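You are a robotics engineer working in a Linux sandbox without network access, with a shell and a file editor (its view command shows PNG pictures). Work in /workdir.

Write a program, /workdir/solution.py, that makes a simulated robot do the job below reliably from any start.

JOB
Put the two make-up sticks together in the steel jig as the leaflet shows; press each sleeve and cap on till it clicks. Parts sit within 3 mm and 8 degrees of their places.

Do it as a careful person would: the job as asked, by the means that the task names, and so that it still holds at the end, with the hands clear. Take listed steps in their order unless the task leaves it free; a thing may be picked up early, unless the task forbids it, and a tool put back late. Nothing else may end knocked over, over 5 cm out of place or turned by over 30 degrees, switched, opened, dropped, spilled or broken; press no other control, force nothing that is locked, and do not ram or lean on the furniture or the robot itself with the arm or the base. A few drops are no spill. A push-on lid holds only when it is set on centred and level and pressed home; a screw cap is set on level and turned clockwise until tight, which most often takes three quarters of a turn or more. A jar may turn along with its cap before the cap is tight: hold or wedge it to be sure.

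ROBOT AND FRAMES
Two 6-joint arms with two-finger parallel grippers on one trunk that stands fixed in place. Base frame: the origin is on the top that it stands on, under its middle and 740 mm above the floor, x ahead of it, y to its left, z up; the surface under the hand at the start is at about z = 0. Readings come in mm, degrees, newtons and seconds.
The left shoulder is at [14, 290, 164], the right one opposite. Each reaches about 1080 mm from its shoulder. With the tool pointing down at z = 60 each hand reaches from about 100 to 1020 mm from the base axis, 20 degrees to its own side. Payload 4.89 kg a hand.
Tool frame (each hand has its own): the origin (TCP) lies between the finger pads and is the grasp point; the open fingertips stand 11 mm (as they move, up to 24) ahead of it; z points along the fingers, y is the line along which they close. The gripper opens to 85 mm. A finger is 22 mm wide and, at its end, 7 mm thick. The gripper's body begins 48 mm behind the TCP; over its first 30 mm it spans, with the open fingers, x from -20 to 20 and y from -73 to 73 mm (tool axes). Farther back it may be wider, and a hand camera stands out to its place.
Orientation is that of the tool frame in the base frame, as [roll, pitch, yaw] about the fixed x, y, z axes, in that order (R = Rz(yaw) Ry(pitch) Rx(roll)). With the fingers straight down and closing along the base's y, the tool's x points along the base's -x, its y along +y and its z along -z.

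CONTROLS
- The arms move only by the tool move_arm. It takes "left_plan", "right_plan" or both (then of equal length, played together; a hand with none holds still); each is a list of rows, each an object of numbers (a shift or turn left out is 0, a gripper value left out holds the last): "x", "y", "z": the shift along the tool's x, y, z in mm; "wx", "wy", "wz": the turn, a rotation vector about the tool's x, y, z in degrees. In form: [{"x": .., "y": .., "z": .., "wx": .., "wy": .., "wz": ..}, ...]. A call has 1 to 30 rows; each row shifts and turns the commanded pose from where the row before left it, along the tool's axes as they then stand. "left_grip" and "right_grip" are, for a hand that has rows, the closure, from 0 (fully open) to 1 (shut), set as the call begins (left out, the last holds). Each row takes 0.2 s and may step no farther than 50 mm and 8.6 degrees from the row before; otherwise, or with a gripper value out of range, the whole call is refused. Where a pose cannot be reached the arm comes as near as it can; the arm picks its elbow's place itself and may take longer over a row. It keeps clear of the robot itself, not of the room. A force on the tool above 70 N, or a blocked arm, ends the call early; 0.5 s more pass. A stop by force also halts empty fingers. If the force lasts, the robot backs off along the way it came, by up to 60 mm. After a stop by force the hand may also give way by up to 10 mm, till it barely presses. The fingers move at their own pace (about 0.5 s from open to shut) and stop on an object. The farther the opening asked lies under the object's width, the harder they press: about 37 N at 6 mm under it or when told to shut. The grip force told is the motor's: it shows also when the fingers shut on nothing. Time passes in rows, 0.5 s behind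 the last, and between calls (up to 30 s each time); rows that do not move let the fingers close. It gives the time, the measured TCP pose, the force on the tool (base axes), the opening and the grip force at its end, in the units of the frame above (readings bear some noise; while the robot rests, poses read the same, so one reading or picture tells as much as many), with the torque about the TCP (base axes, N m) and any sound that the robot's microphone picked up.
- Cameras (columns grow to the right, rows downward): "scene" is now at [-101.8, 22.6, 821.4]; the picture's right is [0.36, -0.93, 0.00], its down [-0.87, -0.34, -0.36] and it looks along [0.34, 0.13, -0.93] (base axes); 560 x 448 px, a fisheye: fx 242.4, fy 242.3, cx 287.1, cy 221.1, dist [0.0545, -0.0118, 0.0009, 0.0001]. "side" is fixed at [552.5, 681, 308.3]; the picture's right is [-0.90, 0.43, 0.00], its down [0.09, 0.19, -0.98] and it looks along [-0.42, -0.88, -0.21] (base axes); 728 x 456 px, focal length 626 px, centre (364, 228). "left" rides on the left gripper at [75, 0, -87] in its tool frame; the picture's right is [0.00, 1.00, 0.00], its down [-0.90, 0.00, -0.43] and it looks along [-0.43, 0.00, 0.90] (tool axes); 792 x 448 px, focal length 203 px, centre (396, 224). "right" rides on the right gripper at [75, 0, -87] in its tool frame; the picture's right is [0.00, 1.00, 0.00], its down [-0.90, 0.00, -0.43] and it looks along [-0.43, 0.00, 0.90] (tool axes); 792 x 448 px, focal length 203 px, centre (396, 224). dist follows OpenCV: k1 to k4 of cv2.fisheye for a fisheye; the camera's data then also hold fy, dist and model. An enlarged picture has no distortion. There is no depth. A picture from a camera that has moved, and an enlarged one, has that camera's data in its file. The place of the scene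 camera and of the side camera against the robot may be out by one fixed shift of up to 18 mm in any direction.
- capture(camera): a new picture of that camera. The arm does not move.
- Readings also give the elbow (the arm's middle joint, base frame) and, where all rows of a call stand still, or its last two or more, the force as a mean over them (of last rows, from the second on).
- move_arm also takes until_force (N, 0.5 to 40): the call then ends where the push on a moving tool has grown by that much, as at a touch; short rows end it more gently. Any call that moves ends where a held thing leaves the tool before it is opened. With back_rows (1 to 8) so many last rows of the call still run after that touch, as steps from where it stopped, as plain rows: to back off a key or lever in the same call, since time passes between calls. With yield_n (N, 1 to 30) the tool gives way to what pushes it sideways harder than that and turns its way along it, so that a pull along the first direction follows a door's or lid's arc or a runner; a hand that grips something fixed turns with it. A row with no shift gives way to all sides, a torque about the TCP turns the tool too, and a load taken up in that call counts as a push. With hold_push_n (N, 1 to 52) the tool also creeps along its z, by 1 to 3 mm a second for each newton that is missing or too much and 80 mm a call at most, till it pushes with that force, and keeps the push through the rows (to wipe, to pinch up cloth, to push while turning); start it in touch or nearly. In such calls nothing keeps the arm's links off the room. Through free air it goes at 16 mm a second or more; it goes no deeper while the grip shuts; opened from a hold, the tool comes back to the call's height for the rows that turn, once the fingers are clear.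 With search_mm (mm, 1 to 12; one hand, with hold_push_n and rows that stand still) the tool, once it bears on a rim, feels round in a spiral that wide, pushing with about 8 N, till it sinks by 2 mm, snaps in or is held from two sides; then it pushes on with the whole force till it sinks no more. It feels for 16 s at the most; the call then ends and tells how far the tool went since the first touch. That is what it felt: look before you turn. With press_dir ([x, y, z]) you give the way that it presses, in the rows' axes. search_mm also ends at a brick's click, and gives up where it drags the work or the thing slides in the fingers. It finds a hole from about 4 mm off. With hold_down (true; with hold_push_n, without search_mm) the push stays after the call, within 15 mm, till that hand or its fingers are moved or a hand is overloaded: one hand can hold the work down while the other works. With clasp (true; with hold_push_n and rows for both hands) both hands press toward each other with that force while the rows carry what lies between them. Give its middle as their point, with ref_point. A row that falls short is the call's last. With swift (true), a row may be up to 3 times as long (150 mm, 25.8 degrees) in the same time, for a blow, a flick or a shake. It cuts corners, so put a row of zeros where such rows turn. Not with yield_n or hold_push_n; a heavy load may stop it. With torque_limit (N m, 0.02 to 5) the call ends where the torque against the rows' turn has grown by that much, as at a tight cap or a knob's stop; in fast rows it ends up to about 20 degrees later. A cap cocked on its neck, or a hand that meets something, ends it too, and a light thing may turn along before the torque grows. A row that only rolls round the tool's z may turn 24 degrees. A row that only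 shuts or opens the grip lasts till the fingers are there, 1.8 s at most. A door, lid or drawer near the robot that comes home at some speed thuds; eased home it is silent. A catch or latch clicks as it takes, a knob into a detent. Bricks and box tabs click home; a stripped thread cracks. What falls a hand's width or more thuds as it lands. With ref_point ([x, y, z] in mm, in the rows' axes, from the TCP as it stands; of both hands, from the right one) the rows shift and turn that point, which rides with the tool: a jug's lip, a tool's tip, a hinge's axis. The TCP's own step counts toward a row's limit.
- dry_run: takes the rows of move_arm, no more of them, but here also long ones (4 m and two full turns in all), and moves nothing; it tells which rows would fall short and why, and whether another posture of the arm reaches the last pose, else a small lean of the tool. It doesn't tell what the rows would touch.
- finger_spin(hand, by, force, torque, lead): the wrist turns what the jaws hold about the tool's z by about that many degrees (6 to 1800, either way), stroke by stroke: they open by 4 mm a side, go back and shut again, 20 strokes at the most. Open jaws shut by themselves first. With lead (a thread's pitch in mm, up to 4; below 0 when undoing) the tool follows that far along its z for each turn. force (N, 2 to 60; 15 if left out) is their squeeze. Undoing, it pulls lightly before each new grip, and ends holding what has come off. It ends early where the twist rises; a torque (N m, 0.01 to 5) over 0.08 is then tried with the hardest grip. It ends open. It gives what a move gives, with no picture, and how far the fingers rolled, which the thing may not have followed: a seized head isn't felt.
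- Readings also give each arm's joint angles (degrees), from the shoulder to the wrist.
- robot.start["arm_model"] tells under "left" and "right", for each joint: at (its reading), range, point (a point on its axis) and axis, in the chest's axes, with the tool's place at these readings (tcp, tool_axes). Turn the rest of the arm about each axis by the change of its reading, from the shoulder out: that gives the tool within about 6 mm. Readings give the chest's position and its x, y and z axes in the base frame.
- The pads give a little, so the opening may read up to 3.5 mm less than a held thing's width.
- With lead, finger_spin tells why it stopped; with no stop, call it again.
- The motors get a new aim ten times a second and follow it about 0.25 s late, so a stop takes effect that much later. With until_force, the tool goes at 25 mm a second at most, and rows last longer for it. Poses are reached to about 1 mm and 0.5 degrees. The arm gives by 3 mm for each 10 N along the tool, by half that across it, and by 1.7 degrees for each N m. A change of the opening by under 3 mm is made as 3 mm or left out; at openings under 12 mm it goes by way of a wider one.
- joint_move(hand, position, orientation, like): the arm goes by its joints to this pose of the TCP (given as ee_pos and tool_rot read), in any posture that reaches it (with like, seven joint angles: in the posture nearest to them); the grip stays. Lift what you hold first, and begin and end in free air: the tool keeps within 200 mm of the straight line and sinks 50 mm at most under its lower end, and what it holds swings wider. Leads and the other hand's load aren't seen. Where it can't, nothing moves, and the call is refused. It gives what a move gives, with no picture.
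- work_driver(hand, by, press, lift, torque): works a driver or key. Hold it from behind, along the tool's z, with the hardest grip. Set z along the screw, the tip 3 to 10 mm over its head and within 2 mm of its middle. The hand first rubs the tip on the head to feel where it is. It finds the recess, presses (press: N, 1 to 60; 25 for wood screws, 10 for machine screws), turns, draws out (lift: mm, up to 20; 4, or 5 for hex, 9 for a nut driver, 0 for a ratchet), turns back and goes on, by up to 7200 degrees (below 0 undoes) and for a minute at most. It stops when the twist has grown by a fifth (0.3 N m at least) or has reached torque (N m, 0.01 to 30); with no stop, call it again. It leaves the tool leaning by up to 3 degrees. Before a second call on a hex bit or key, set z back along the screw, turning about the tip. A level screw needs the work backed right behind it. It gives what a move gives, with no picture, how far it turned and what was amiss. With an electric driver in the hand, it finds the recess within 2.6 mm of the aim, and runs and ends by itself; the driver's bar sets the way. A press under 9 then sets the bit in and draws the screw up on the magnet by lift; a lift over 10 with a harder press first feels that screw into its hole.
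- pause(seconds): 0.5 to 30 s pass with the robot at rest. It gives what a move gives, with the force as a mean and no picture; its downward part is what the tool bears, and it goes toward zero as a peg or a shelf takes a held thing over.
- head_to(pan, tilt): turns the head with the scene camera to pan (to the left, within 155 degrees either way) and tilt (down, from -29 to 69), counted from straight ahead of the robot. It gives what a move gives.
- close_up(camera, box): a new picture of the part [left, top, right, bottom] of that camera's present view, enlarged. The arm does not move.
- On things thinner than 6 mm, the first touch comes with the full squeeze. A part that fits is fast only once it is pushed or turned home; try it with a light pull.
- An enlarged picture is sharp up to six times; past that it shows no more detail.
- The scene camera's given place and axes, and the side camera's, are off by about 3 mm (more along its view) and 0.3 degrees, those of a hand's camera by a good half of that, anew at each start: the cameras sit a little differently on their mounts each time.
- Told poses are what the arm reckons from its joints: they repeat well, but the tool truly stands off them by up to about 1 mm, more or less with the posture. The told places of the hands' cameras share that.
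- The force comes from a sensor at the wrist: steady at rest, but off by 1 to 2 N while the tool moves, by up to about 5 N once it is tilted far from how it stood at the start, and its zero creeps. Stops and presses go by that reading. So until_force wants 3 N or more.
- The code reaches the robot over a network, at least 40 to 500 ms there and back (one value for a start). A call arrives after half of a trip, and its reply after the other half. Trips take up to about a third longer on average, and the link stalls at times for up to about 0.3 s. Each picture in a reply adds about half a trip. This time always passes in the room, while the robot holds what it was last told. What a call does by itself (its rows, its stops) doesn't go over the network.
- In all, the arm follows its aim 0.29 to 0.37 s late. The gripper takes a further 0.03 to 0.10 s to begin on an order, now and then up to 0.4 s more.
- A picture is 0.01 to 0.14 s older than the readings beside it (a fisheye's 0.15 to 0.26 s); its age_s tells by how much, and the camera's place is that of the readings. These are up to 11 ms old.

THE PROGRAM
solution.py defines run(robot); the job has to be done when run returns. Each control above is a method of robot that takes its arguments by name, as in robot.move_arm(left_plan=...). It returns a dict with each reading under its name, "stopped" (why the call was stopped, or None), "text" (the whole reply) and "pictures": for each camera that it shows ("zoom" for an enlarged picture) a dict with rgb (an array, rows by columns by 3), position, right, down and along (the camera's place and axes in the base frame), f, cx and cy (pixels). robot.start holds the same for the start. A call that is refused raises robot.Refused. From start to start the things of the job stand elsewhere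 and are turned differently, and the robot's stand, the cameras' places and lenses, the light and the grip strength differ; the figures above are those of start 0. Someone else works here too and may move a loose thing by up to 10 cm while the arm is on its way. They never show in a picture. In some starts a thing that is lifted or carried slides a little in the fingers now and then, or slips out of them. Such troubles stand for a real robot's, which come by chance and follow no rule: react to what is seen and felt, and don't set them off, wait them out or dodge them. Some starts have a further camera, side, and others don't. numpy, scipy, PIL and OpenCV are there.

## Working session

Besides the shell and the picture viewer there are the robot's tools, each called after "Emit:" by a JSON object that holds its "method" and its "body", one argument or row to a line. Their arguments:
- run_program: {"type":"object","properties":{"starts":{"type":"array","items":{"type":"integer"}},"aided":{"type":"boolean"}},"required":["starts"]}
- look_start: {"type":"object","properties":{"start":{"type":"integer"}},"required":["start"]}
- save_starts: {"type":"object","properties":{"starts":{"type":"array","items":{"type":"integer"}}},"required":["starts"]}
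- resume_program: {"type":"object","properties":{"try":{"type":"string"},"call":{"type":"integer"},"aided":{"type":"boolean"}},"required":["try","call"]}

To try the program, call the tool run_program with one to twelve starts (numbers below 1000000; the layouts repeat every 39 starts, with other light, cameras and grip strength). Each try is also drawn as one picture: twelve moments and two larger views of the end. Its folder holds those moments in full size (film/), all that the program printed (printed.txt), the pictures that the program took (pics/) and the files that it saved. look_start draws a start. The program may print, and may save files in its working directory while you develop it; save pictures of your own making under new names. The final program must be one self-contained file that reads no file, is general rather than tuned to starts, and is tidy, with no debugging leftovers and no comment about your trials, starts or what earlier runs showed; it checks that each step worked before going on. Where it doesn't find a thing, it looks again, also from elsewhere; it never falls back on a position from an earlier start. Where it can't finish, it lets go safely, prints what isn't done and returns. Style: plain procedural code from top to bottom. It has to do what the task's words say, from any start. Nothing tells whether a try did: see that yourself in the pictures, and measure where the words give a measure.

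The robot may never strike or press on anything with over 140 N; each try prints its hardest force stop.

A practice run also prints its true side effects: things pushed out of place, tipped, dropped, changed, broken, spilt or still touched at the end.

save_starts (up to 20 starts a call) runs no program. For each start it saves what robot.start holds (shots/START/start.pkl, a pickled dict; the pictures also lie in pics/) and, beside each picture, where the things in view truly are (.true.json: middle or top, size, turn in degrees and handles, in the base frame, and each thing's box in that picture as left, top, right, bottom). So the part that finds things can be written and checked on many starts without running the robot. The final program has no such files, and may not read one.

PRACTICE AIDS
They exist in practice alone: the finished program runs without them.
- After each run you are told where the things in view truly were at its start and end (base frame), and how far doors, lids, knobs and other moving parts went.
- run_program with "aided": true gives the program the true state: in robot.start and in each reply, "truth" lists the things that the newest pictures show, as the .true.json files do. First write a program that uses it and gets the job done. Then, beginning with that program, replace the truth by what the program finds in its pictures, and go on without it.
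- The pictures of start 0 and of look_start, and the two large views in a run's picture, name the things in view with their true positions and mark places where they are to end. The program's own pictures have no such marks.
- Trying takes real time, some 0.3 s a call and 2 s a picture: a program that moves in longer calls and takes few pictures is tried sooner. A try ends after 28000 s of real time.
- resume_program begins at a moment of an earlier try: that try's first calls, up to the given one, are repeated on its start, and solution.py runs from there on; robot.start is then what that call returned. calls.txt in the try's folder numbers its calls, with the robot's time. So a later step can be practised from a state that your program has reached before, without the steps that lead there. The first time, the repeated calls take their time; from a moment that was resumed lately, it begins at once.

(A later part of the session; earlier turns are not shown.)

View /workdir/runs/013_start12/film/11_390s.png

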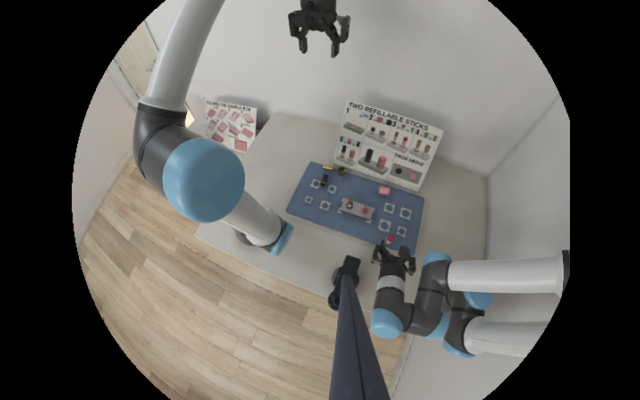

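```bash
cd /workdir && ls && wc -l src/*.py && cat src/a_head.py src/b_arm.py
```

```text
build.sh
dev_collect.py
dev_tail.py
dv.py
ed.py
exp.py
lg.sh
lib.py
mont.py
pics
runs
shots
solution.py
src
start0
t1.py
t10.py
t11.py
t2.py
t3.py
t4.py
t5.py
t6.py
t7.py
t8.py
t9.py
truth_tab.py
truth_tab.txt
tv.py
   59 src/a_head.py
  322 src/b_arm.py
   60 src/c_cam.py
   27 src/d_board.py
  139 src/e_fit.py
   98 src/f_find.py
  144 src/g_look.py
  101 src/h_plan.py
  327 src/i_work.py
 1277 total
"""Put the two make-up sticks together in the steel jig.

Lengths are in mm and places in the base frame. A part's pose is its centre and
the unit vector along its axis toward the end that has to be up in the stick.
"""
import itertools
from types import SimpleNamespace as Record

import cv2
import numpy as np
from scipy import ndimage
from scipy.spatial.transform import Rotation

UP = np.array([0.0, 0.0, 1.0])
HANDS = {"left": 1, "right": -1}

# ---------------------------------------------------------------- the things

BOARD_HALF, BOARD_TOP = np.array([140.0, 280.0]), 8.0
JIG_HALF, JIG_TOP, POCKET_FLOOR = np.array([28.0, 65.0]), 28.0, 20.0
JIG_ON_BOARD = np.array([-30.0, 0.0])
NESTS = [(-55, -205, 18.6), (-55, -130, 23.0), (-55, 130, 19.4), (-55, 205, 15.2),  # x, y, half width
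         (30, -205, 23.0), (30, -130, 21.0), (30, 130, 17.4), (30, 205, 19.6)]
NEST_TOP = 14.0
LEAFLET_LEAN = np.radians(36.0)
WALL_AHEAD, WALL_RIGHT, TABLE_HALF = 410.0, 638.0, 600.0  # from the middle of the board

# A part is made of round sections (from, to, radius, colour, rounding below, rounding above), counted from its
# lower end. `bores` are the radii of the openings in its lower and upper end; `band` is the place of a gold ring.
PARTS = {
    "black base": Record(kind="base", stick="black", radius=13.0, length=20.0, bores=(0, 11.2), band=0,
                         sections=[(0, 20, 13.0, "black", 0.6, 0.2)]),
    "pink base": Record(kind="base", stick="pink", radius=17.0, length=20.0, bores=(0, 15.2), band=0,
                        sections=[(0, 20, 17.0, "pink", 0.6, 0.2)]),
    "foundation refill": Record(kind="refill", stick="black", radius=8.8, length=56.0, bores=(0, 0), band=0,
                                sections=[(0, 29.6, 8.8, None, 0.8, 0), (29.6, 56, 8.4, "brown", 0, 2.0)]),
    "blush refill": Record(kind="refill", stick="pink", radius=12.5, length=48.0, bores=(0, 0), band=0,
                           sections=[(0, 28.5, 12.5, None, 0.8, 0), (28.5, 48, 12.1, "red", 0, 2.0)]),
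    "slim sleeve": Record(kind="sleeve", stick="black", radius=10.8, length=43.0, bores=(9.4, 9.4), band=0,
                          sections=[(0, 43, 10.8, "gold", 0, 0)]),
    "wide sleeve": Record(kind="sleeve", stick="pink", radius=14.7, length=35.0, bores=(13.3, 13.3), band=0,
                          sections=[(0, 35, 14.7, "gold", 0, 0)]),
    "black cap": Record(kind="cap", stick="black", radius=13.0, length=50.0, bores=(11.2, 0), band=4.2,
                        sections=[(0, 50, 13.0, "black", 0, 1.0)]),
    "pink cap": Record(kind="cap", stick="pink", radius=17.0, length=42.0, bores=(15.2, 0), band=4.2,
                       sections=[(0, 42, 17.0, "pink", 0, 1.0)]),
}

# For each kind: the height of its foot when it is seated, how far above the foot the fingertips end when they
# put it in, and how much narrower than the part the fingers are asked to close.
KINDS = {
    "base": Record(seat=20.0, tips=10.5, squeeze=4.5),
    "refill": Record(seat=27.0, tips=16.5, squeeze=3.5),
    "sleeve": Record(seat=35.0, tips=14.0, squeeze=7.0),
    "cap": Record(seat=40.0, tips=17.0, squeeze=7.0),
}
PRESS_OPENING = {"slim sleeve": 19.2, "wide sleeve": 26.8, "black cap": 12.0, "pink cap": 16.0}
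GRIP_PUSHES = (6,)
POCKET_RADIUS, POCKET_ASIDE = {"black": 13.8, "pink": 17.7}, 33.0

# ---------------------------------------------------------------- geometry


def unit(v):
    v = np.asarray(v, float)
    return v / np.maximum(np.linalg.norm(v, axis=-1, keepdims=True), 1e-9)


def dot(a, b):
    return np.sum(a * b, axis=-1)


def level(azimuth):
    """Horizontal unit vectors at these azimuths (radians)."""
    return np.stack([np.cos(azimuth), np.sin(azimuth), np.zeros_like(azimuth)], -1)


def square_to(axis):
    """Two unit vectors square to the axis and to each other; the first is level."""
    first = np.cross(UP, axis)
    first = unit(first) if np.linalg.norm(first) > 1e-3 else np.array([0.0, 1.0, 0.0])
    return first, np.cross(axis, first)


def tool_axes(z, x):
    """The tool's axes (as columns) with its fingers along z and its camera toward x."""
    z = unit(z)
    y = unit(np.cross(z, x))
    return np.stack([np.cross(y, z), y, np.broadcast_to(z, y.shape)], -1)


def tilt_of(axis):
    return float(np.degrees(np.arccos(np.clip(axis[2], -1, 1))))


def on_board(job, points):
    """Base-frame places in the board's own axes."""
    return (np.asarray(points)[..., :2] - job.board) @ job.board_axes


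def from_board(job, xy, z):
    xy = job.board + np.asarray(xy) @ job.board_axes.T
    return np.concatenate([xy, np.full(xy.shape[:-1] + (1,), z)], -1)


# ---------------------------------------------------------------- the arms

UPPER_ARM, FOREARM, WRIST_ASIDE, WRIST_AHEAD, TOOL_LENGTH = 425.0, 392.0, 134.0, 100.0, 242.0
JOINT_LOW = np.radians([-165, -90, 8, -60, 20, -170])
JOINT_HIGH = np.radians([165, 107, 160, 268, 160, 170])
CAMERA_AT, CAMERA_ALONG = np.array([75.0, 0.0, -87.2]), np.array([-0.4303, 0.0, 0.9027])


def joints_for(job, hand, p, R):
    """Joint angles (elbow up) for tool poses, and whether each pose is within reach."""
    side = HANDS[hand]
    z = R[..., 2]
    wrist = p - TOOL_LENGTH * z - job.shoulder[hand]
    span = np.hypot(wrist[..., 0], wrist[..., 1])
    pan = np.arctan2(wrist[..., 1], wrist[..., 0]) + side * np.arcsin(np.minimum(WRIST_ASIDE / span, 1))
    ahead, across = level(pan), level(pan + np.pi / 2)
    link = unit(np.cross(z, across))
    out = dot(wrist - WRIST_AHEAD * link, ahead)
    up = wrist[..., 2] - WRIST_AHEAD * link[..., 2]
    bend = (out ** 2 + up ** 2 - UPPER_ARM ** 2 - FOREARM ** 2) / (2 * UPPER_ARM * FOREARM)
    elbow = np.arccos(np.clip(bend, -1, 1))
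    lift = np.arctan2(out, up) - np.arctan2(FOREARM * np.sin(elbow), UPPER_ARM + FOREARM * np.cos(elbow))
    pitch = lift + elbow + np.arctan2(link[..., 2], dot(link, ahead))
    swing = np.pi / 2 + np.arcsin(np.clip(side * dot(z, across), -1, 1))
    roll = -side * np.arctan2(dot(np.cross(R[..., 0], link), z), -dot(R[..., 0], link))
    q = np.stack([-side * pan, lift, elbow, pitch, swing, roll], -1)
    return q, (span > WRIST_ASIDE + 35) & np.all((q > JOINT_LOW) & (q < JOINT_HIGH), -1)


def arm_at(job, hand, q):
    """The tool's pose at these joint angles, and the links as (from, to, radius)."""
    side = HANDS[hand]
    pan, lift, elbow, pitch, swing, roll = (q[..., i, None] for i in range(6))
    ahead, across = level(-side * pan[..., 0]), level(np.pi / 2 - side * pan[..., 0])
    inward = -side * across
    shoulder = job.shoulder[hand] + 0 * ahead
    joint = shoulder + UPPER_ARM * (np.sin(lift) * ahead + np.cos(lift) * UP)
    wrist = joint + FOREARM * (np.sin(lift + elbow) * ahead + np.cos(lift + elbow) * UP)
    link = np.cos(pitch - lift - elbow) * ahead + np.sin(pitch - lift - elbow) * UP
    z = np.sin(swing) * np.cross(across, link) + np.cos(swing) * inward
    x = -np.cos(roll) * link + side * np.sin(roll) * np.cross(z, link)
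    corner = wrist + WRIST_ASIDE * inward
    centre = corner + WRIST_AHEAD * link
    links = [(shoulder, shoulder + 145 * inward, 64),
             (shoulder + 138 * inward, joint + 138 * inward, 54),
             (joint, joint + 145 * inward, 64),
             (joint, wrist, 48),
             (wrist - 15 * inward, corner, 46),
             (corner - 15 * link, centre, 46),
             (centre - 15 * z, centre + 110 * z, 42)]
    return centre + TOOL_LENGTH * z, np.stack([x, np.cross(z, x), z], -1), links


def tool_pose(job, hand):
    return (np.array(job.now[hand + "_ee_pos"], float),
            Rotation.from_euler("xyz", job.now[hand + "_tool_rot"], degrees=True).as_matrix())


def present_joints(job, hand):
    return np.radians(np.delete(job.now[hand + "_joint angles"], 2))


def tip_reach(opening):
    """How far the fingertips stand ahead of the TCP at this opening."""
    return float(np.interp(opening, [17, 25, 34, 42, 51, 68, 85], [24.7, 24.4, 23.5, 22.5, 21.1, 17.2, 11.3]))


def gripper_balls(opening):
    """The gripper as balls (x, y, z, radius) in the tool frame; the fingertips are points."""
    tip, gap = tip_reach(opening), opening / 2
    balls = [(0, 0, -62, 22), (0, 0, -115, 40), (79, 0, -98, 24), (50, 0, -112, 14),
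             (-44, 0, -90, 21), (-44, 0, -112, 21)]
    for s in (-1, 1):
        balls += [(x, s * (gap + y), tip, 0) for x in (-11, -4, 4, 11) for y in (0, 7)]
        balls += [(x, s * (gap + y), tip - z, 0) for x in (-11, 11) for y in (0, 7) for z in (8, 16, 26, 37)]
        balls += [(x, s * (gap + 14), tip - z, 0) for x in (-7, 7) for z in (9, 22, 34)]
        for t in (0.0, 0.33, 0.66, 1.0):
            y, z = (1 - t) * (gap + 23) + t * 61, (1 - t) * (tip - 50) - t * 80
            balls += [(x, s * y, z, 10) for x in (-9, 9)]
        balls += [(x, s * (gap + 5), tip - 47, 8) for x in (-12, 12)] + [(0, s * 24, -80, 22)]
    return np.array(balls, float)


def spread_balls(links):
    """Balls along capsules: their centres and radii."""
    t = np.linspace(0, 1, 6)[:, None]
    centres = [a[..., None, :] * (1 - t) + b[..., None, :] * t for a, b, _ in links]
    return np.concatenate(centres, -2), np.repeat([r for _, _, r in links], len(t))


# ---------------------------------------------------------------- room to move


def to_capsule(points, a, b, radius):
    t = np.clip(dot(points - a, b - a) / dot(b - a, b - a), 0, 1)
    return np.linalg.norm(points - a - t[..., None] * (b - a), axis=-1) - radius


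def to_cylinder(points, centre, axis, radius, length):
    along = (points - centre) @ axis
    out = np.sqrt(np.maximum(dot(points - centre, points - centre) - along ** 2, 0)) - radius
    beyond = np.abs(along) - length / 2
    return np.hypot(np.maximum(out, 0), np.maximum(beyond, 0)) + np.minimum(np.maximum(out, beyond), 0)


def to_block(xy, z, half, top):
    out = np.abs(xy) - half
    a, b, c = out[..., 0], out[..., 1], z - top
    outside = np.sqrt(np.maximum(a, 0) ** 2 + np.maximum(b, 0) ** 2 + np.maximum(c, 0) ** 2)
    return outside + np.minimum(np.maximum(np.maximum(a, b), c), 0)


def to_furniture(job, points, wider=0.0):
    """Distance to what parts can rest on: table, board, nests and jig, each taken so much wider."""
    xy, z = on_board(job, points), points[..., 2]
    gap = np.minimum(z, to_block(xy, z, BOARD_HALF + wider, BOARD_TOP))
    gap = np.minimum(gap, to_block(xy - JIG_ON_BOARD, z, JIG_HALF + wider, JIG_TOP))
    gap = np.minimum(gap, to_block(xy - JIG_ON_BOARD, z, JIG_HALF + 7 + wider, NEST_TOP))
    for x, y, half in NESTS:
        gap = np.minimum(gap, to_block(xy - (x, y), z, half + wider, NEST_TOP))
    return gap


def to_backdrop(job, points):
    """Distance to the walls and to the space behind the board in which the leaning leaflet stands."""
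    xy, z = on_board(job, points), points[..., 2]
    before = (BOARD_HALF[0] + 8 - xy[..., 0]) * np.cos(LEAFLET_LEAN) + z * np.sin(LEAFLET_LEAN)
    leaflet = np.maximum(np.maximum(before, z - 270), np.abs(xy[..., 1]) - BOARD_HALF[1])
    return np.minimum(leaflet, np.minimum(WALL_AHEAD - xy[..., 0], xy[..., 1] + WALL_RIGHT))


def to_stands(job, points):
    """Distance to the mast of the head and to the feet of the arms."""
    gap = np.minimum(to_cylinder(points, np.array([0.0, 0, 48]), UP, 48, 96),
                     to_capsule(points, np.array([-50.0, 0, 85]), np.array([45.0, 0, 85]), 30))
    gap = np.minimum(gap, to_capsule(points, np.array([0.0, 0, 90]), np.array([-160.0, 0, 800]), 24))
    for shoulder in job.shoulder.values():
        gap = np.minimum(gap, to_cylinder(points, shoulder * (1, 1, 0), UP, 76, 50))
        gap = np.minimum(gap, to_cylinder(points, shoulder * (1, 1, 0), UP, 64, 460))
    return gap


def to_parts(job, points, skip=None):
    gap = np.full(points.shape[:-1], np.inf)
    for name, (centre, axis) in job.poses.items():
        if name != skip:
            gap = np.minimum(gap, to_cylinder(points, centre, axis, PARTS[name].radius, PARTS[name].length))
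    return gap


def room_at(job, hand, p, R, opening, skip=None):
    """How much room (mm) the arm has to spare at each tool pose; below zero where it does not fit."""
    p, R = np.reshape(p, (-1, 3)), np.reshape(R, (-1, 3, 3))
    q, reached = joints_for(job, hand, p, R)
    room = np.full(len(p), -99.0)
    if not reached.any():
        return room
    balls = gripper_balls(opening)
    tool = p[reached, None] + balls[:, :3] @ R[reached].transpose(0, 2, 1)
    bulk = balls[:, 3] > 0
    links = arm_at(job, hand, q[reached])[2]
    arm, radii = spread_balls(links[2:])
    points = np.concatenate([tool[:, bulk], arm], 1)
    radii = np.concatenate([balls[bulk, 3], radii + 8])
    gap = np.minimum(to_backdrop(job, points), to_stands(job, points) - 10)
    gap = np.minimum(gap, np.minimum(to_parts(job, points, skip), to_furniture(job, points)) - 5)
    other = next(h for h in HANDS if h != hand)
    other_p, other_R, other_links = arm_at(job, other, present_joints(job, other))
    for a, b, radius in other_links + [(other_p - 90 * other_R[:, 2], other_p - 50 * other_R[:, 2], 100)]:
        gap = np.minimum(gap, to_capsule(points, a, b, radius + 15))
    outer = np.r_[0:bulk.sum(), len(radii) - 12:len(radii)]
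    for a, b, radius in links[:2]:
        gap[:, outer] = np.minimum(gap[:, outer], to_capsule(points[:, outer], a[:, None], b[:, None], radius + 10))
    tips = tool[:, ~bulk]
    tip_gap = np.minimum(to_parts(job, tips, skip) - 2, np.minimum(to_backdrop(job, tips), to_stands(job, tips) - 8))
    above = to_furniture(job, tips, 1.5).min(1) - 1.5
    spare = np.minimum((gap - radii).min(1), tip_gap.min(1))
    room[reached] = np.where(above < 0, np.minimum(above, spare), spare)
    return room


# ---------------------------------------------------------------- moving


def call(job, control, **arguments):
    """Call a control that gives readings, and keep them along with what was heard."""
    job.now = getattr(job.robot, control)(**arguments)
    job.ncall = getattr(job, "ncall", 0) + 1  #DBG
    if job.now["stopped"] or "heard" in job.now["text"]: dbg(job, "  !", str(job.now["stopped"])[:58], [l for l in job.now["text"].splitlines() if l.startswith("heard")])  #DBG
    job.heard += [line for line in job.now["text"].splitlines() if line.startswith("heard")]
    return job.now


def rows_through(p, R, places, turns):
    rows = []
    for next_p, next_R in zip(places, turns):
        shift = R.T @ (next_p - p)
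        turn = Rotation.from_matrix(R.T @ next_R).as_rotvec(degrees=True)
        rows.append(dict(zip(("x", "y", "z", "wx", "wy", "wz"), map(float, (*shift, *turn)))))
        p, R = next_p, next_R
    return rows


def play(job, hand, rows, **options):
    """Run the rows; True if nothing stopped them."""
    for i in range(0, len(rows), 30):
        if call(job, "move_arm", **{hand + "_plan": rows[i:i + 30]}, **options)["stopped"]:
            return False
    return True


def slide(job, hand, p, R=None, step=25.0, **options):
    """Move the tool in a straight line; True if nothing stopped it."""
    from_p, from_R = tool_pose(job, hand)
    turn = Rotation.from_matrix(from_R.T @ (from_R if R is None else R)).as_rotvec()
    count = int(np.ceil(max(np.linalg.norm(p - from_p) / step, np.degrees(np.linalg.norm(turn)) / 6, 1)))
    t = np.arange(1, count + 1)[:, None] / count
    turns = from_R @ Rotation.from_rotvec(t * turn).as_matrix()
    return play(job, hand, rows_through(from_p, from_R, from_p + t * (p - from_p), turns), **options)


def set_opening(job, hand, opening):
    play(job, hand, [{}], **{hand + "_grip": float(np.clip(1 - opening / 85, 0, 1))})
    return job.now[hand + "_width"]


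def joint_path(job, hand, stations):
    """Tool poses, a row apart, along straight joint moves through the stations."""
    path = []
    for a, b in zip(stations, stations[1:]):
        p, R, _ = arm_at(job, hand, np.linspace(a, b, 21))
        turns = Rotation.from_matrix(R[:-1].transpose(0, 2, 1) @ R[1:]).magnitude()
        fastest = max(np.linalg.norm(np.diff(p, axis=0), axis=1).max() / 40, np.degrees(turns.max()) / 7.5)
        path.append(np.linspace(a, b, int(np.ceil(20 * fastest)) + 2)[1:])
    return arm_at(job, hand, np.concatenate(path))[:2]


def find_path(job, hand, p, R):
    """A clear path from where the tool is to this pose, by higher ways if the direct one is not clear."""
    from_p, from_R = tool_pose(job, hand)
    start = present_joints(job, hand)
    goal, reached = joints_for(job, hand, p, R)
    if not reached:
        return None
    ways = [[]]
    for rise in (50, 120):
        ways.append([joints_for(job, hand, from_p + rise * UP, from_R)[0], joints_for(job, hand, p + rise * UP, R)[0]])
    middle = job.shoulder[hand] * (1, 0.4, 0) + (260, 0, 260)
    dice = np.random.default_rng(0)
    for shift in dice.uniform(-1, 1, (24, 3)) * (110, 220, 110):
        station = joints_for(job, hand, middle + shift, tool_axes(-UP, [-1.0, 0, 0]))[0]
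        station[5] = dice.choice([start[5], goal[5], (start[5] + goal[5]) / 2])
        ways.append([station])
    opening = job.now[hand + "_width"]
    ends = room_at(job, hand, [from_p, p], [from_R, R], opening, job.held)
    for way in ways:
        places, turns = joint_path(job, hand, [start, *way, goal])
        low = min(from_p[2], p[2], 140) - 6
        if places[:, 2].min() > low and room_at(job, hand, places, turns, opening, job.held).min() > min(ends.min() - 2, 5):
            return places, turns
    return None


def travel(job, hand, p, R):
    """Take the tool through free air to this pose; True if it got there."""
    path = find_path(job, hand, p, R)
    if path is None or not play(job, hand, rows_through(*tool_pose(job, hand), *path)):
        return False
    now_p, now_R = tool_pose(job, hand)
    return np.linalg.norm(now_p - p) < 5 and Rotation.from_matrix(now_R.T @ R).magnitude() < 0.04


def park(job, hand):
    """Raise the hand to where it is out of the other's way and overlooks the table."""
    p, R = np.array([380.0, 236.0 * HANDS[hand], 600.0]), tool_axes(-UP, [-1.0, 0.0, 0.0])
    return np.linalg.norm(tool_pose(job, hand)[0] - p) < 5 or travel(job, hand, p, R)
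```

```bash
cd /workdir && cat src/c_cam.py src/d_board.py src/e_fit.py
```

```text
# ---------------------------------------------------------------- cameras


def project(view, points):
    """Pixel places (column, row) of points in a pinhole picture."""
    d = np.asarray(points) - view["position"]
    depth = np.maximum(d @ view["along"], 1.0)
    return np.stack([view["cx"] - 0.5 + view["f"] * (d @ view["right"]) / depth,
                     view["cy"] - 0.5 + view["f"] * (d @ view["down"]) / depth], -1)


def rays(view, pixels):
    x = (np.asarray(pixels, float) + 0.5 - (view["cx"], view["cy"])) / view["f"]
    return unit(view["along"] + x[..., :1] * view["right"] + x[..., 1:] * view["down"])


def at_height(view, pixels, z):
    """The points at height z that these pixels show."""
    ray = rays(view, pixels)
    return view["position"] + ray * ((z - view["position"][2]) / np.minimum(ray[..., 2:], -1e-3))


def on_hand(job, hand, picture):
    """A hand camera's picture, placed by the tool's pose so that what it shows is known relative to the tool."""
    p, R = tool_pose(job, hand)
    return dict(picture, position=p + R @ CAMERA_AT, right=R[:, 1], down=R @ np.cross(CAMERA_ALONG, (0, 1, 0)),
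                along=R @ CAMERA_ALONG)


def hand_view(job, hand):
    return on_hand(job, hand, job.robot.start["pictures"][hand])


def enlarge(job, hand, box):
    height, width = job.robot.start["pictures"][hand]["rgb"].shape[:2]
    box = np.clip(np.round(box), 0, [width, height] * 2)
    job.ncall += 1  #DBG
    reply = job.robot.close_up(camera=hand, box=[int(v) for v in box])
    job.truth = reply.get("truth", [])  #DBG
    return on_hand(job, hand, reply["pictures"]["zoom"])


def close_view(job, hand, point, half):
    """An enlarged picture that shows everything within `half` mm of the point."""
    view = hand_view(job, hand)
    ray = point - view["position"]
    reach = half * view["f"] * np.linalg.norm(ray) / (ray @ view["along"]) ** 2
    middle = project(view, point)
    return enlarge(job, hand, np.r_[middle - reach, middle + reach])


def table_view(job, hand):
    """An enlarged picture of this hand's half of the table."""
    near = 35 - job.board[0]
    corners = [from_board(job, (x, HANDS[hand] * y), z)
               for x in (near, BOARD_HALF[0] + 25) for y in (-130, 470) for z in (0, 56)]
    pixels = project(hand_view(job, hand), corners)
    return enlarge(job, hand, np.r_[pixels.min(0), pixels.max(0)])


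# ---------------------------------------------------------------- the board

BOARD_COLOUR = np.array([100.0, 114.0, 134.0])


def sample(image, pixels):
    """The image's values at pixel places; zero beyond its border."""
    places = np.asarray(pixels, np.float32).reshape(-1, np.shape(pixels)[-2], 2)
    values = cv2.remap(image, places, None, cv2.INTER_LINEAR)
    return values.reshape(np.shape(pixels)[:-1] + image.shape[2:])


def board_in(view):
    """The blue board in a wide picture: its middle, its turn and its colour; None if it is not seen whole."""
    rgb = cv2.GaussianBlur(view["rgb"].astype(np.float32), (0, 0), 0.7) + 1
    blueness = np.log(rgb[..., 2] / rgb[..., 0])
    middle = np.median(blueness[:250])
    labels, count = ndimage.label(blueness > middle + 0.17)
    for label in 1 + np.argsort(-np.bincount(labels.ravel(), minlength=count + 1)[1:])[:4]:
        pixels = np.argwhere(labels == label)[:, ::-1]
        corners = cv2.boxPoints(cv2.minAreaRect(at_height(view, pixels, BOARD_TOP)[:, :2].astype(np.float32)))
        short, long = sorted((corners[1] - corners[0], corners[2] - corners[1]), key=np.linalg.norm)
        if np.abs(np.array([np.linalg.norm(short), np.linalg.norm(long)]) - 2 * BOARD_HALF).max() < 25:
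            return corners.mean(0), np.arctan(-long[0] / long[1]), np.median(rgb[labels == label], 0)
    return None


# ---------------------------------------------------------------- fitting a part to a picture

ARC = np.linspace(-1, 1, 13)
WHOLE = np.linspace(-1, 1, 25)
SIDE = np.linspace(0, 1, 7)[1:-1]
SKIN = np.array([(end, t, 0) for end in (-1, 1) for t in np.linspace(-1, 1, 7)]  # along, down and across a part
                + [(end, t, s * np.sqrt(1 - t * t)) for end in (-1, 1) for t in (-0.7, 0, 0.7) for s in (-1, 1)]
                + [(t, 1, 0) for t in np.linspace(-0.75, 0.75, 7)])


def ramp(x, low, high):
    return np.clip((x - low) / (high - low), 0, 1)


def study(view, board_colour):
    """Add to a picture how much each pixel looks like each colour of the parts, and its gradients."""
    rgb = cv2.GaussianBlur(view["rgb"].astype(np.float32), (0, 0), 0.8)
    rgb = rgb * (BOARD_COLOUR / board_colour).astype(np.float32) + 4
    r, g, b = np.log(rgb).transpose(2, 0, 1)
    purple, warm, bright = r - 2 * g + b, r - b, rgb.mean(2)
    colours = {"pink": ramp(purple, 0.08, 0.22) * ramp(purple, 0.72, 0.56) * ramp(warm, 0.45, 0.35),
               "red": ramp(purple, 0.35, 0.6) * ramp(warm, 0.3, 0.45),
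               "brown": ramp(warm, 0.2, 0.45) * ramp(purple, -0.12, -0.04) * ramp(purple, 0.4, 0.28),
               "gold": ramp(purple, -0.06, -0.14) * ramp(bright, 30, 45),
               "black": ramp(bright, 105, 75) * ramp(bright * np.abs(purple), 11, 7) * ramp(bright * warm, 18, 11)
               * ramp(bright * warm, -15, -9)}
    dx, dy = (cv2.Sobel(np.sqrt(rgb), cv2.CV_32F, *order, scale=2.5) for order in ((1, 0), (0, 1)))
    gradients = np.stack([(dx * dx).mean(2), (dx * dy).mean(2), (dy * dy).mean(2), np.ones_like(r)], -1)
    return dict(view, colours=colours, gradients=gradients, blurred={})


def blurred(view, layer, blur):
    if (layer, blur) not in view["blurred"]:
        image = view["gradients"] if layer == "gradients" else view["colours"][layer]
        view["blurred"][layer, blur] = cv2.GaussianBlur(image, (0, 0), blur)
    return view["blurred"][layer, blur]


def pieces(curves):
    """The middles, outward normals and lengths of the pieces of curves in a picture."""
    steps = np.diff(curves, axis=-2)
    lengths = np.linalg.norm(steps, axis=-1) + 1e-6
    return curves[..., :-1, :] + steps / 2, steps[..., ::-1] * (1, -1) / lengths[..., None], lengths


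def edge_along(view, middles, normals, lengths, blur):
    """The length of each curve that runs along edges of the picture, less a share of the length that does not."""
    xx, xy, yy, visible = np.moveaxis(sample(blurred(view, "gradients", blur), middles), -1, 0)
    nx, ny = normals[..., 0], normals[..., 1]
    across = np.sqrt(np.maximum(xx * nx * nx + 2 * xy * nx * ny + yy * ny * ny, 0) * max(blur, 1))
    return dot(across / (across + 4) - 0.3 * visible, lengths)


def contrast_along(view, colour, middles, normals, blur):
    """How much more of the colour there is on the inner side of each piece than on the outer."""
    image, reach = blurred(view, colour, blur), (1 + blur) * normals
    return sample(image, middles - reach) - sample(image, middles + reach)


def likeness(view, part, centres, axes, blur, sunk=0.0):
    """How well each pose of the part explains the picture; its lowest `sunk` mm are taken to be hidden."""
    feet = centres - axes * part.length / 2
    eye = view["position"] - feet
    eye_height = dot(eye, axes)
    aside = eye - eye_height[:, None] * axes
    near = unit(aside + 1e-6)
    flank = np.cross(axes, near)
    seen = np.arccos(np.minimum(part.radius / np.linalg.norm(aside + 1e-6, axis=-1), 1))[:, None]
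    scale = view["f"] / ((centres - view["position"]) @ view["along"])
    front, back = ARC * seen, np.pi - ARC * (np.pi - seen)

    def ring(height, radius, angles):
        round_axis = np.cos(angles)[..., None] * near[:, None] + np.sin(angles)[..., None] * flank[:, None]
        return project(view, (feet + height * axes)[:, None] + radius * round_axis)

    ends_seen = ((eye_height < 0) & (sunk == 0), eye_height > part.length)
    outline = inside = 0.0
    for low, high, radius, colour, round_low, round_high in part.sections:
        round_low = round_low * (low >= sunk)
        upper = ring(high - round_high, radius - round_high,
                     np.where(ends_seen[1][:, None] & (high == part.length), back, front))
        lower = ring(max(low, sunk) + round_low, radius - round_low,
                     np.where(ends_seen[0][:, None] & (low == 0), back, front))[:, ::-1]
        down = upper[:, -1:] + SIDE[:, None] * (lower[:, :1] - upper[:, -1:])
        up = lower[:, -1:] + SIDE[:, None] * (upper[:, :1] - lower[:, -1:])
        loop = np.concatenate([upper, down, lower, up], 1)
        outward = unit(np.roll(loop, -1, 1) - np.roll(loop, 1, 1))[..., ::-1] * (1, -1)
        rounding = np.interp(np.arange(36), [12, 18, 30, 36], [round_high, round_low, round_low, round_high])
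        loop = loop + rounding[:, None] * scale[:, None, None] * outward
        middles, normals, lengths = pieces(np.concatenate([loop, loop[:, :1]], 1))
        lengths[:, np.r_[12:18, 30:36]] *= seen > 0
        outline = outline + edge_along(view, middles, normals, lengths, blur)
        if colour:
            outline = outline + dot(contrast_along(view, colour, middles, normals, blur) - 0.1, lengths)
            heart = middles.mean(1, keepdims=True)
            inner = np.concatenate([heart + t * (middles[:, ::3] - heart) for t in (0.3, 0.65)], 1)
            inside = 0.8 * np.minimum(sample(blurred(view, colour, blur), inner).mean(1), 0.65) - 0.4
    if any(part.bores):
        detail = 0.2 + 0.5 * ramp(scale / blur, 1.0, 2.5)
        side_width = part.length * (np.linalg.norm(aside, axis=-1) - part.radius) / np.linalg.norm(eye, axis=-1)
        apart = ramp(side_width * scale / (1 + blur), 1, 3)
        for end, height in enumerate((0, part.length)):
            facing = ends_seen[end] * ramp(np.abs(eye_height - height) / np.linalg.norm(eye, axis=-1), 0.1, 0.4)
            if facing.any():
                hole = edge_along(view, *pieces(ring(height, max(part.bores), np.pi * WHOLE + 0 * seen)), blur)
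                middles, normals, lengths = pieces(ring(height, part.radius, front * (1 - 2 * end)))
                crease = edge_along(view, middles, normals, lengths, blur)
                mirroring = dot(np.maximum(contrast_along(view, colour, middles, normals, blur), 0), lengths)
                outline = outline + facing * (apart * (mirroring + detail * crease) + detail * (hole if part.bores[end] else -hole))
    if part.band > sunk:
        inside = inside + 0.6 * sample(blurred(view, "gold", blur), ring(part.band, part.radius, 0.8 * front)).mean(1)
    return outline / scale / 100 + inside


def misfit_with_support(job, part, centres, axes):
    """How far the part floats over the furniture in each pose, and how unevenly it is borne on its two sides."""
    lean = unit(axes * (1, 1, 0) + (1e-6, 0, 0))
    down = axes[:, 2:] * lean - dot(axes, lean)[:, None] * UP
    ways = np.stack([part.length / 2 * axes, part.radius * down, part.radius * np.cross(UP, lean)], 1)
    skin = SKIN @ ways
    gaps = to_furniture(job, centres[:, None] + skin)
    ahead = dot(skin, lean[:, None])
    sides = [np.where(side * ahead > 2, gaps, 99).min(1) for side in (-1, 1)]
    return gaps.min(1), np.abs(sides[0] - sides[1])


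def climb(score, states, spread, rounds=14, brood=20):
    """Improve each state (a row of numbers) by trying random changes of shrinking size; gives scores too."""
    dice = np.random.default_rng(0)
    rows = np.arange(len(states))
    for shrink in np.geomspace(1, 0.12, rounds):
        changes = dice.normal(size=(len(states), brood, states.shape[1])) * spread * shrink
        changes[:, 0] = 0
        tried = states[:, None] + changes * dice.choice([0.4, 1.0], (len(states), brood, 1))
        scores = score(tried.reshape(-1, states.shape[1])).reshape(len(states), brood)
        states = tried[rows, scores.argmax(1)]
    return states, scores.max(1)
```

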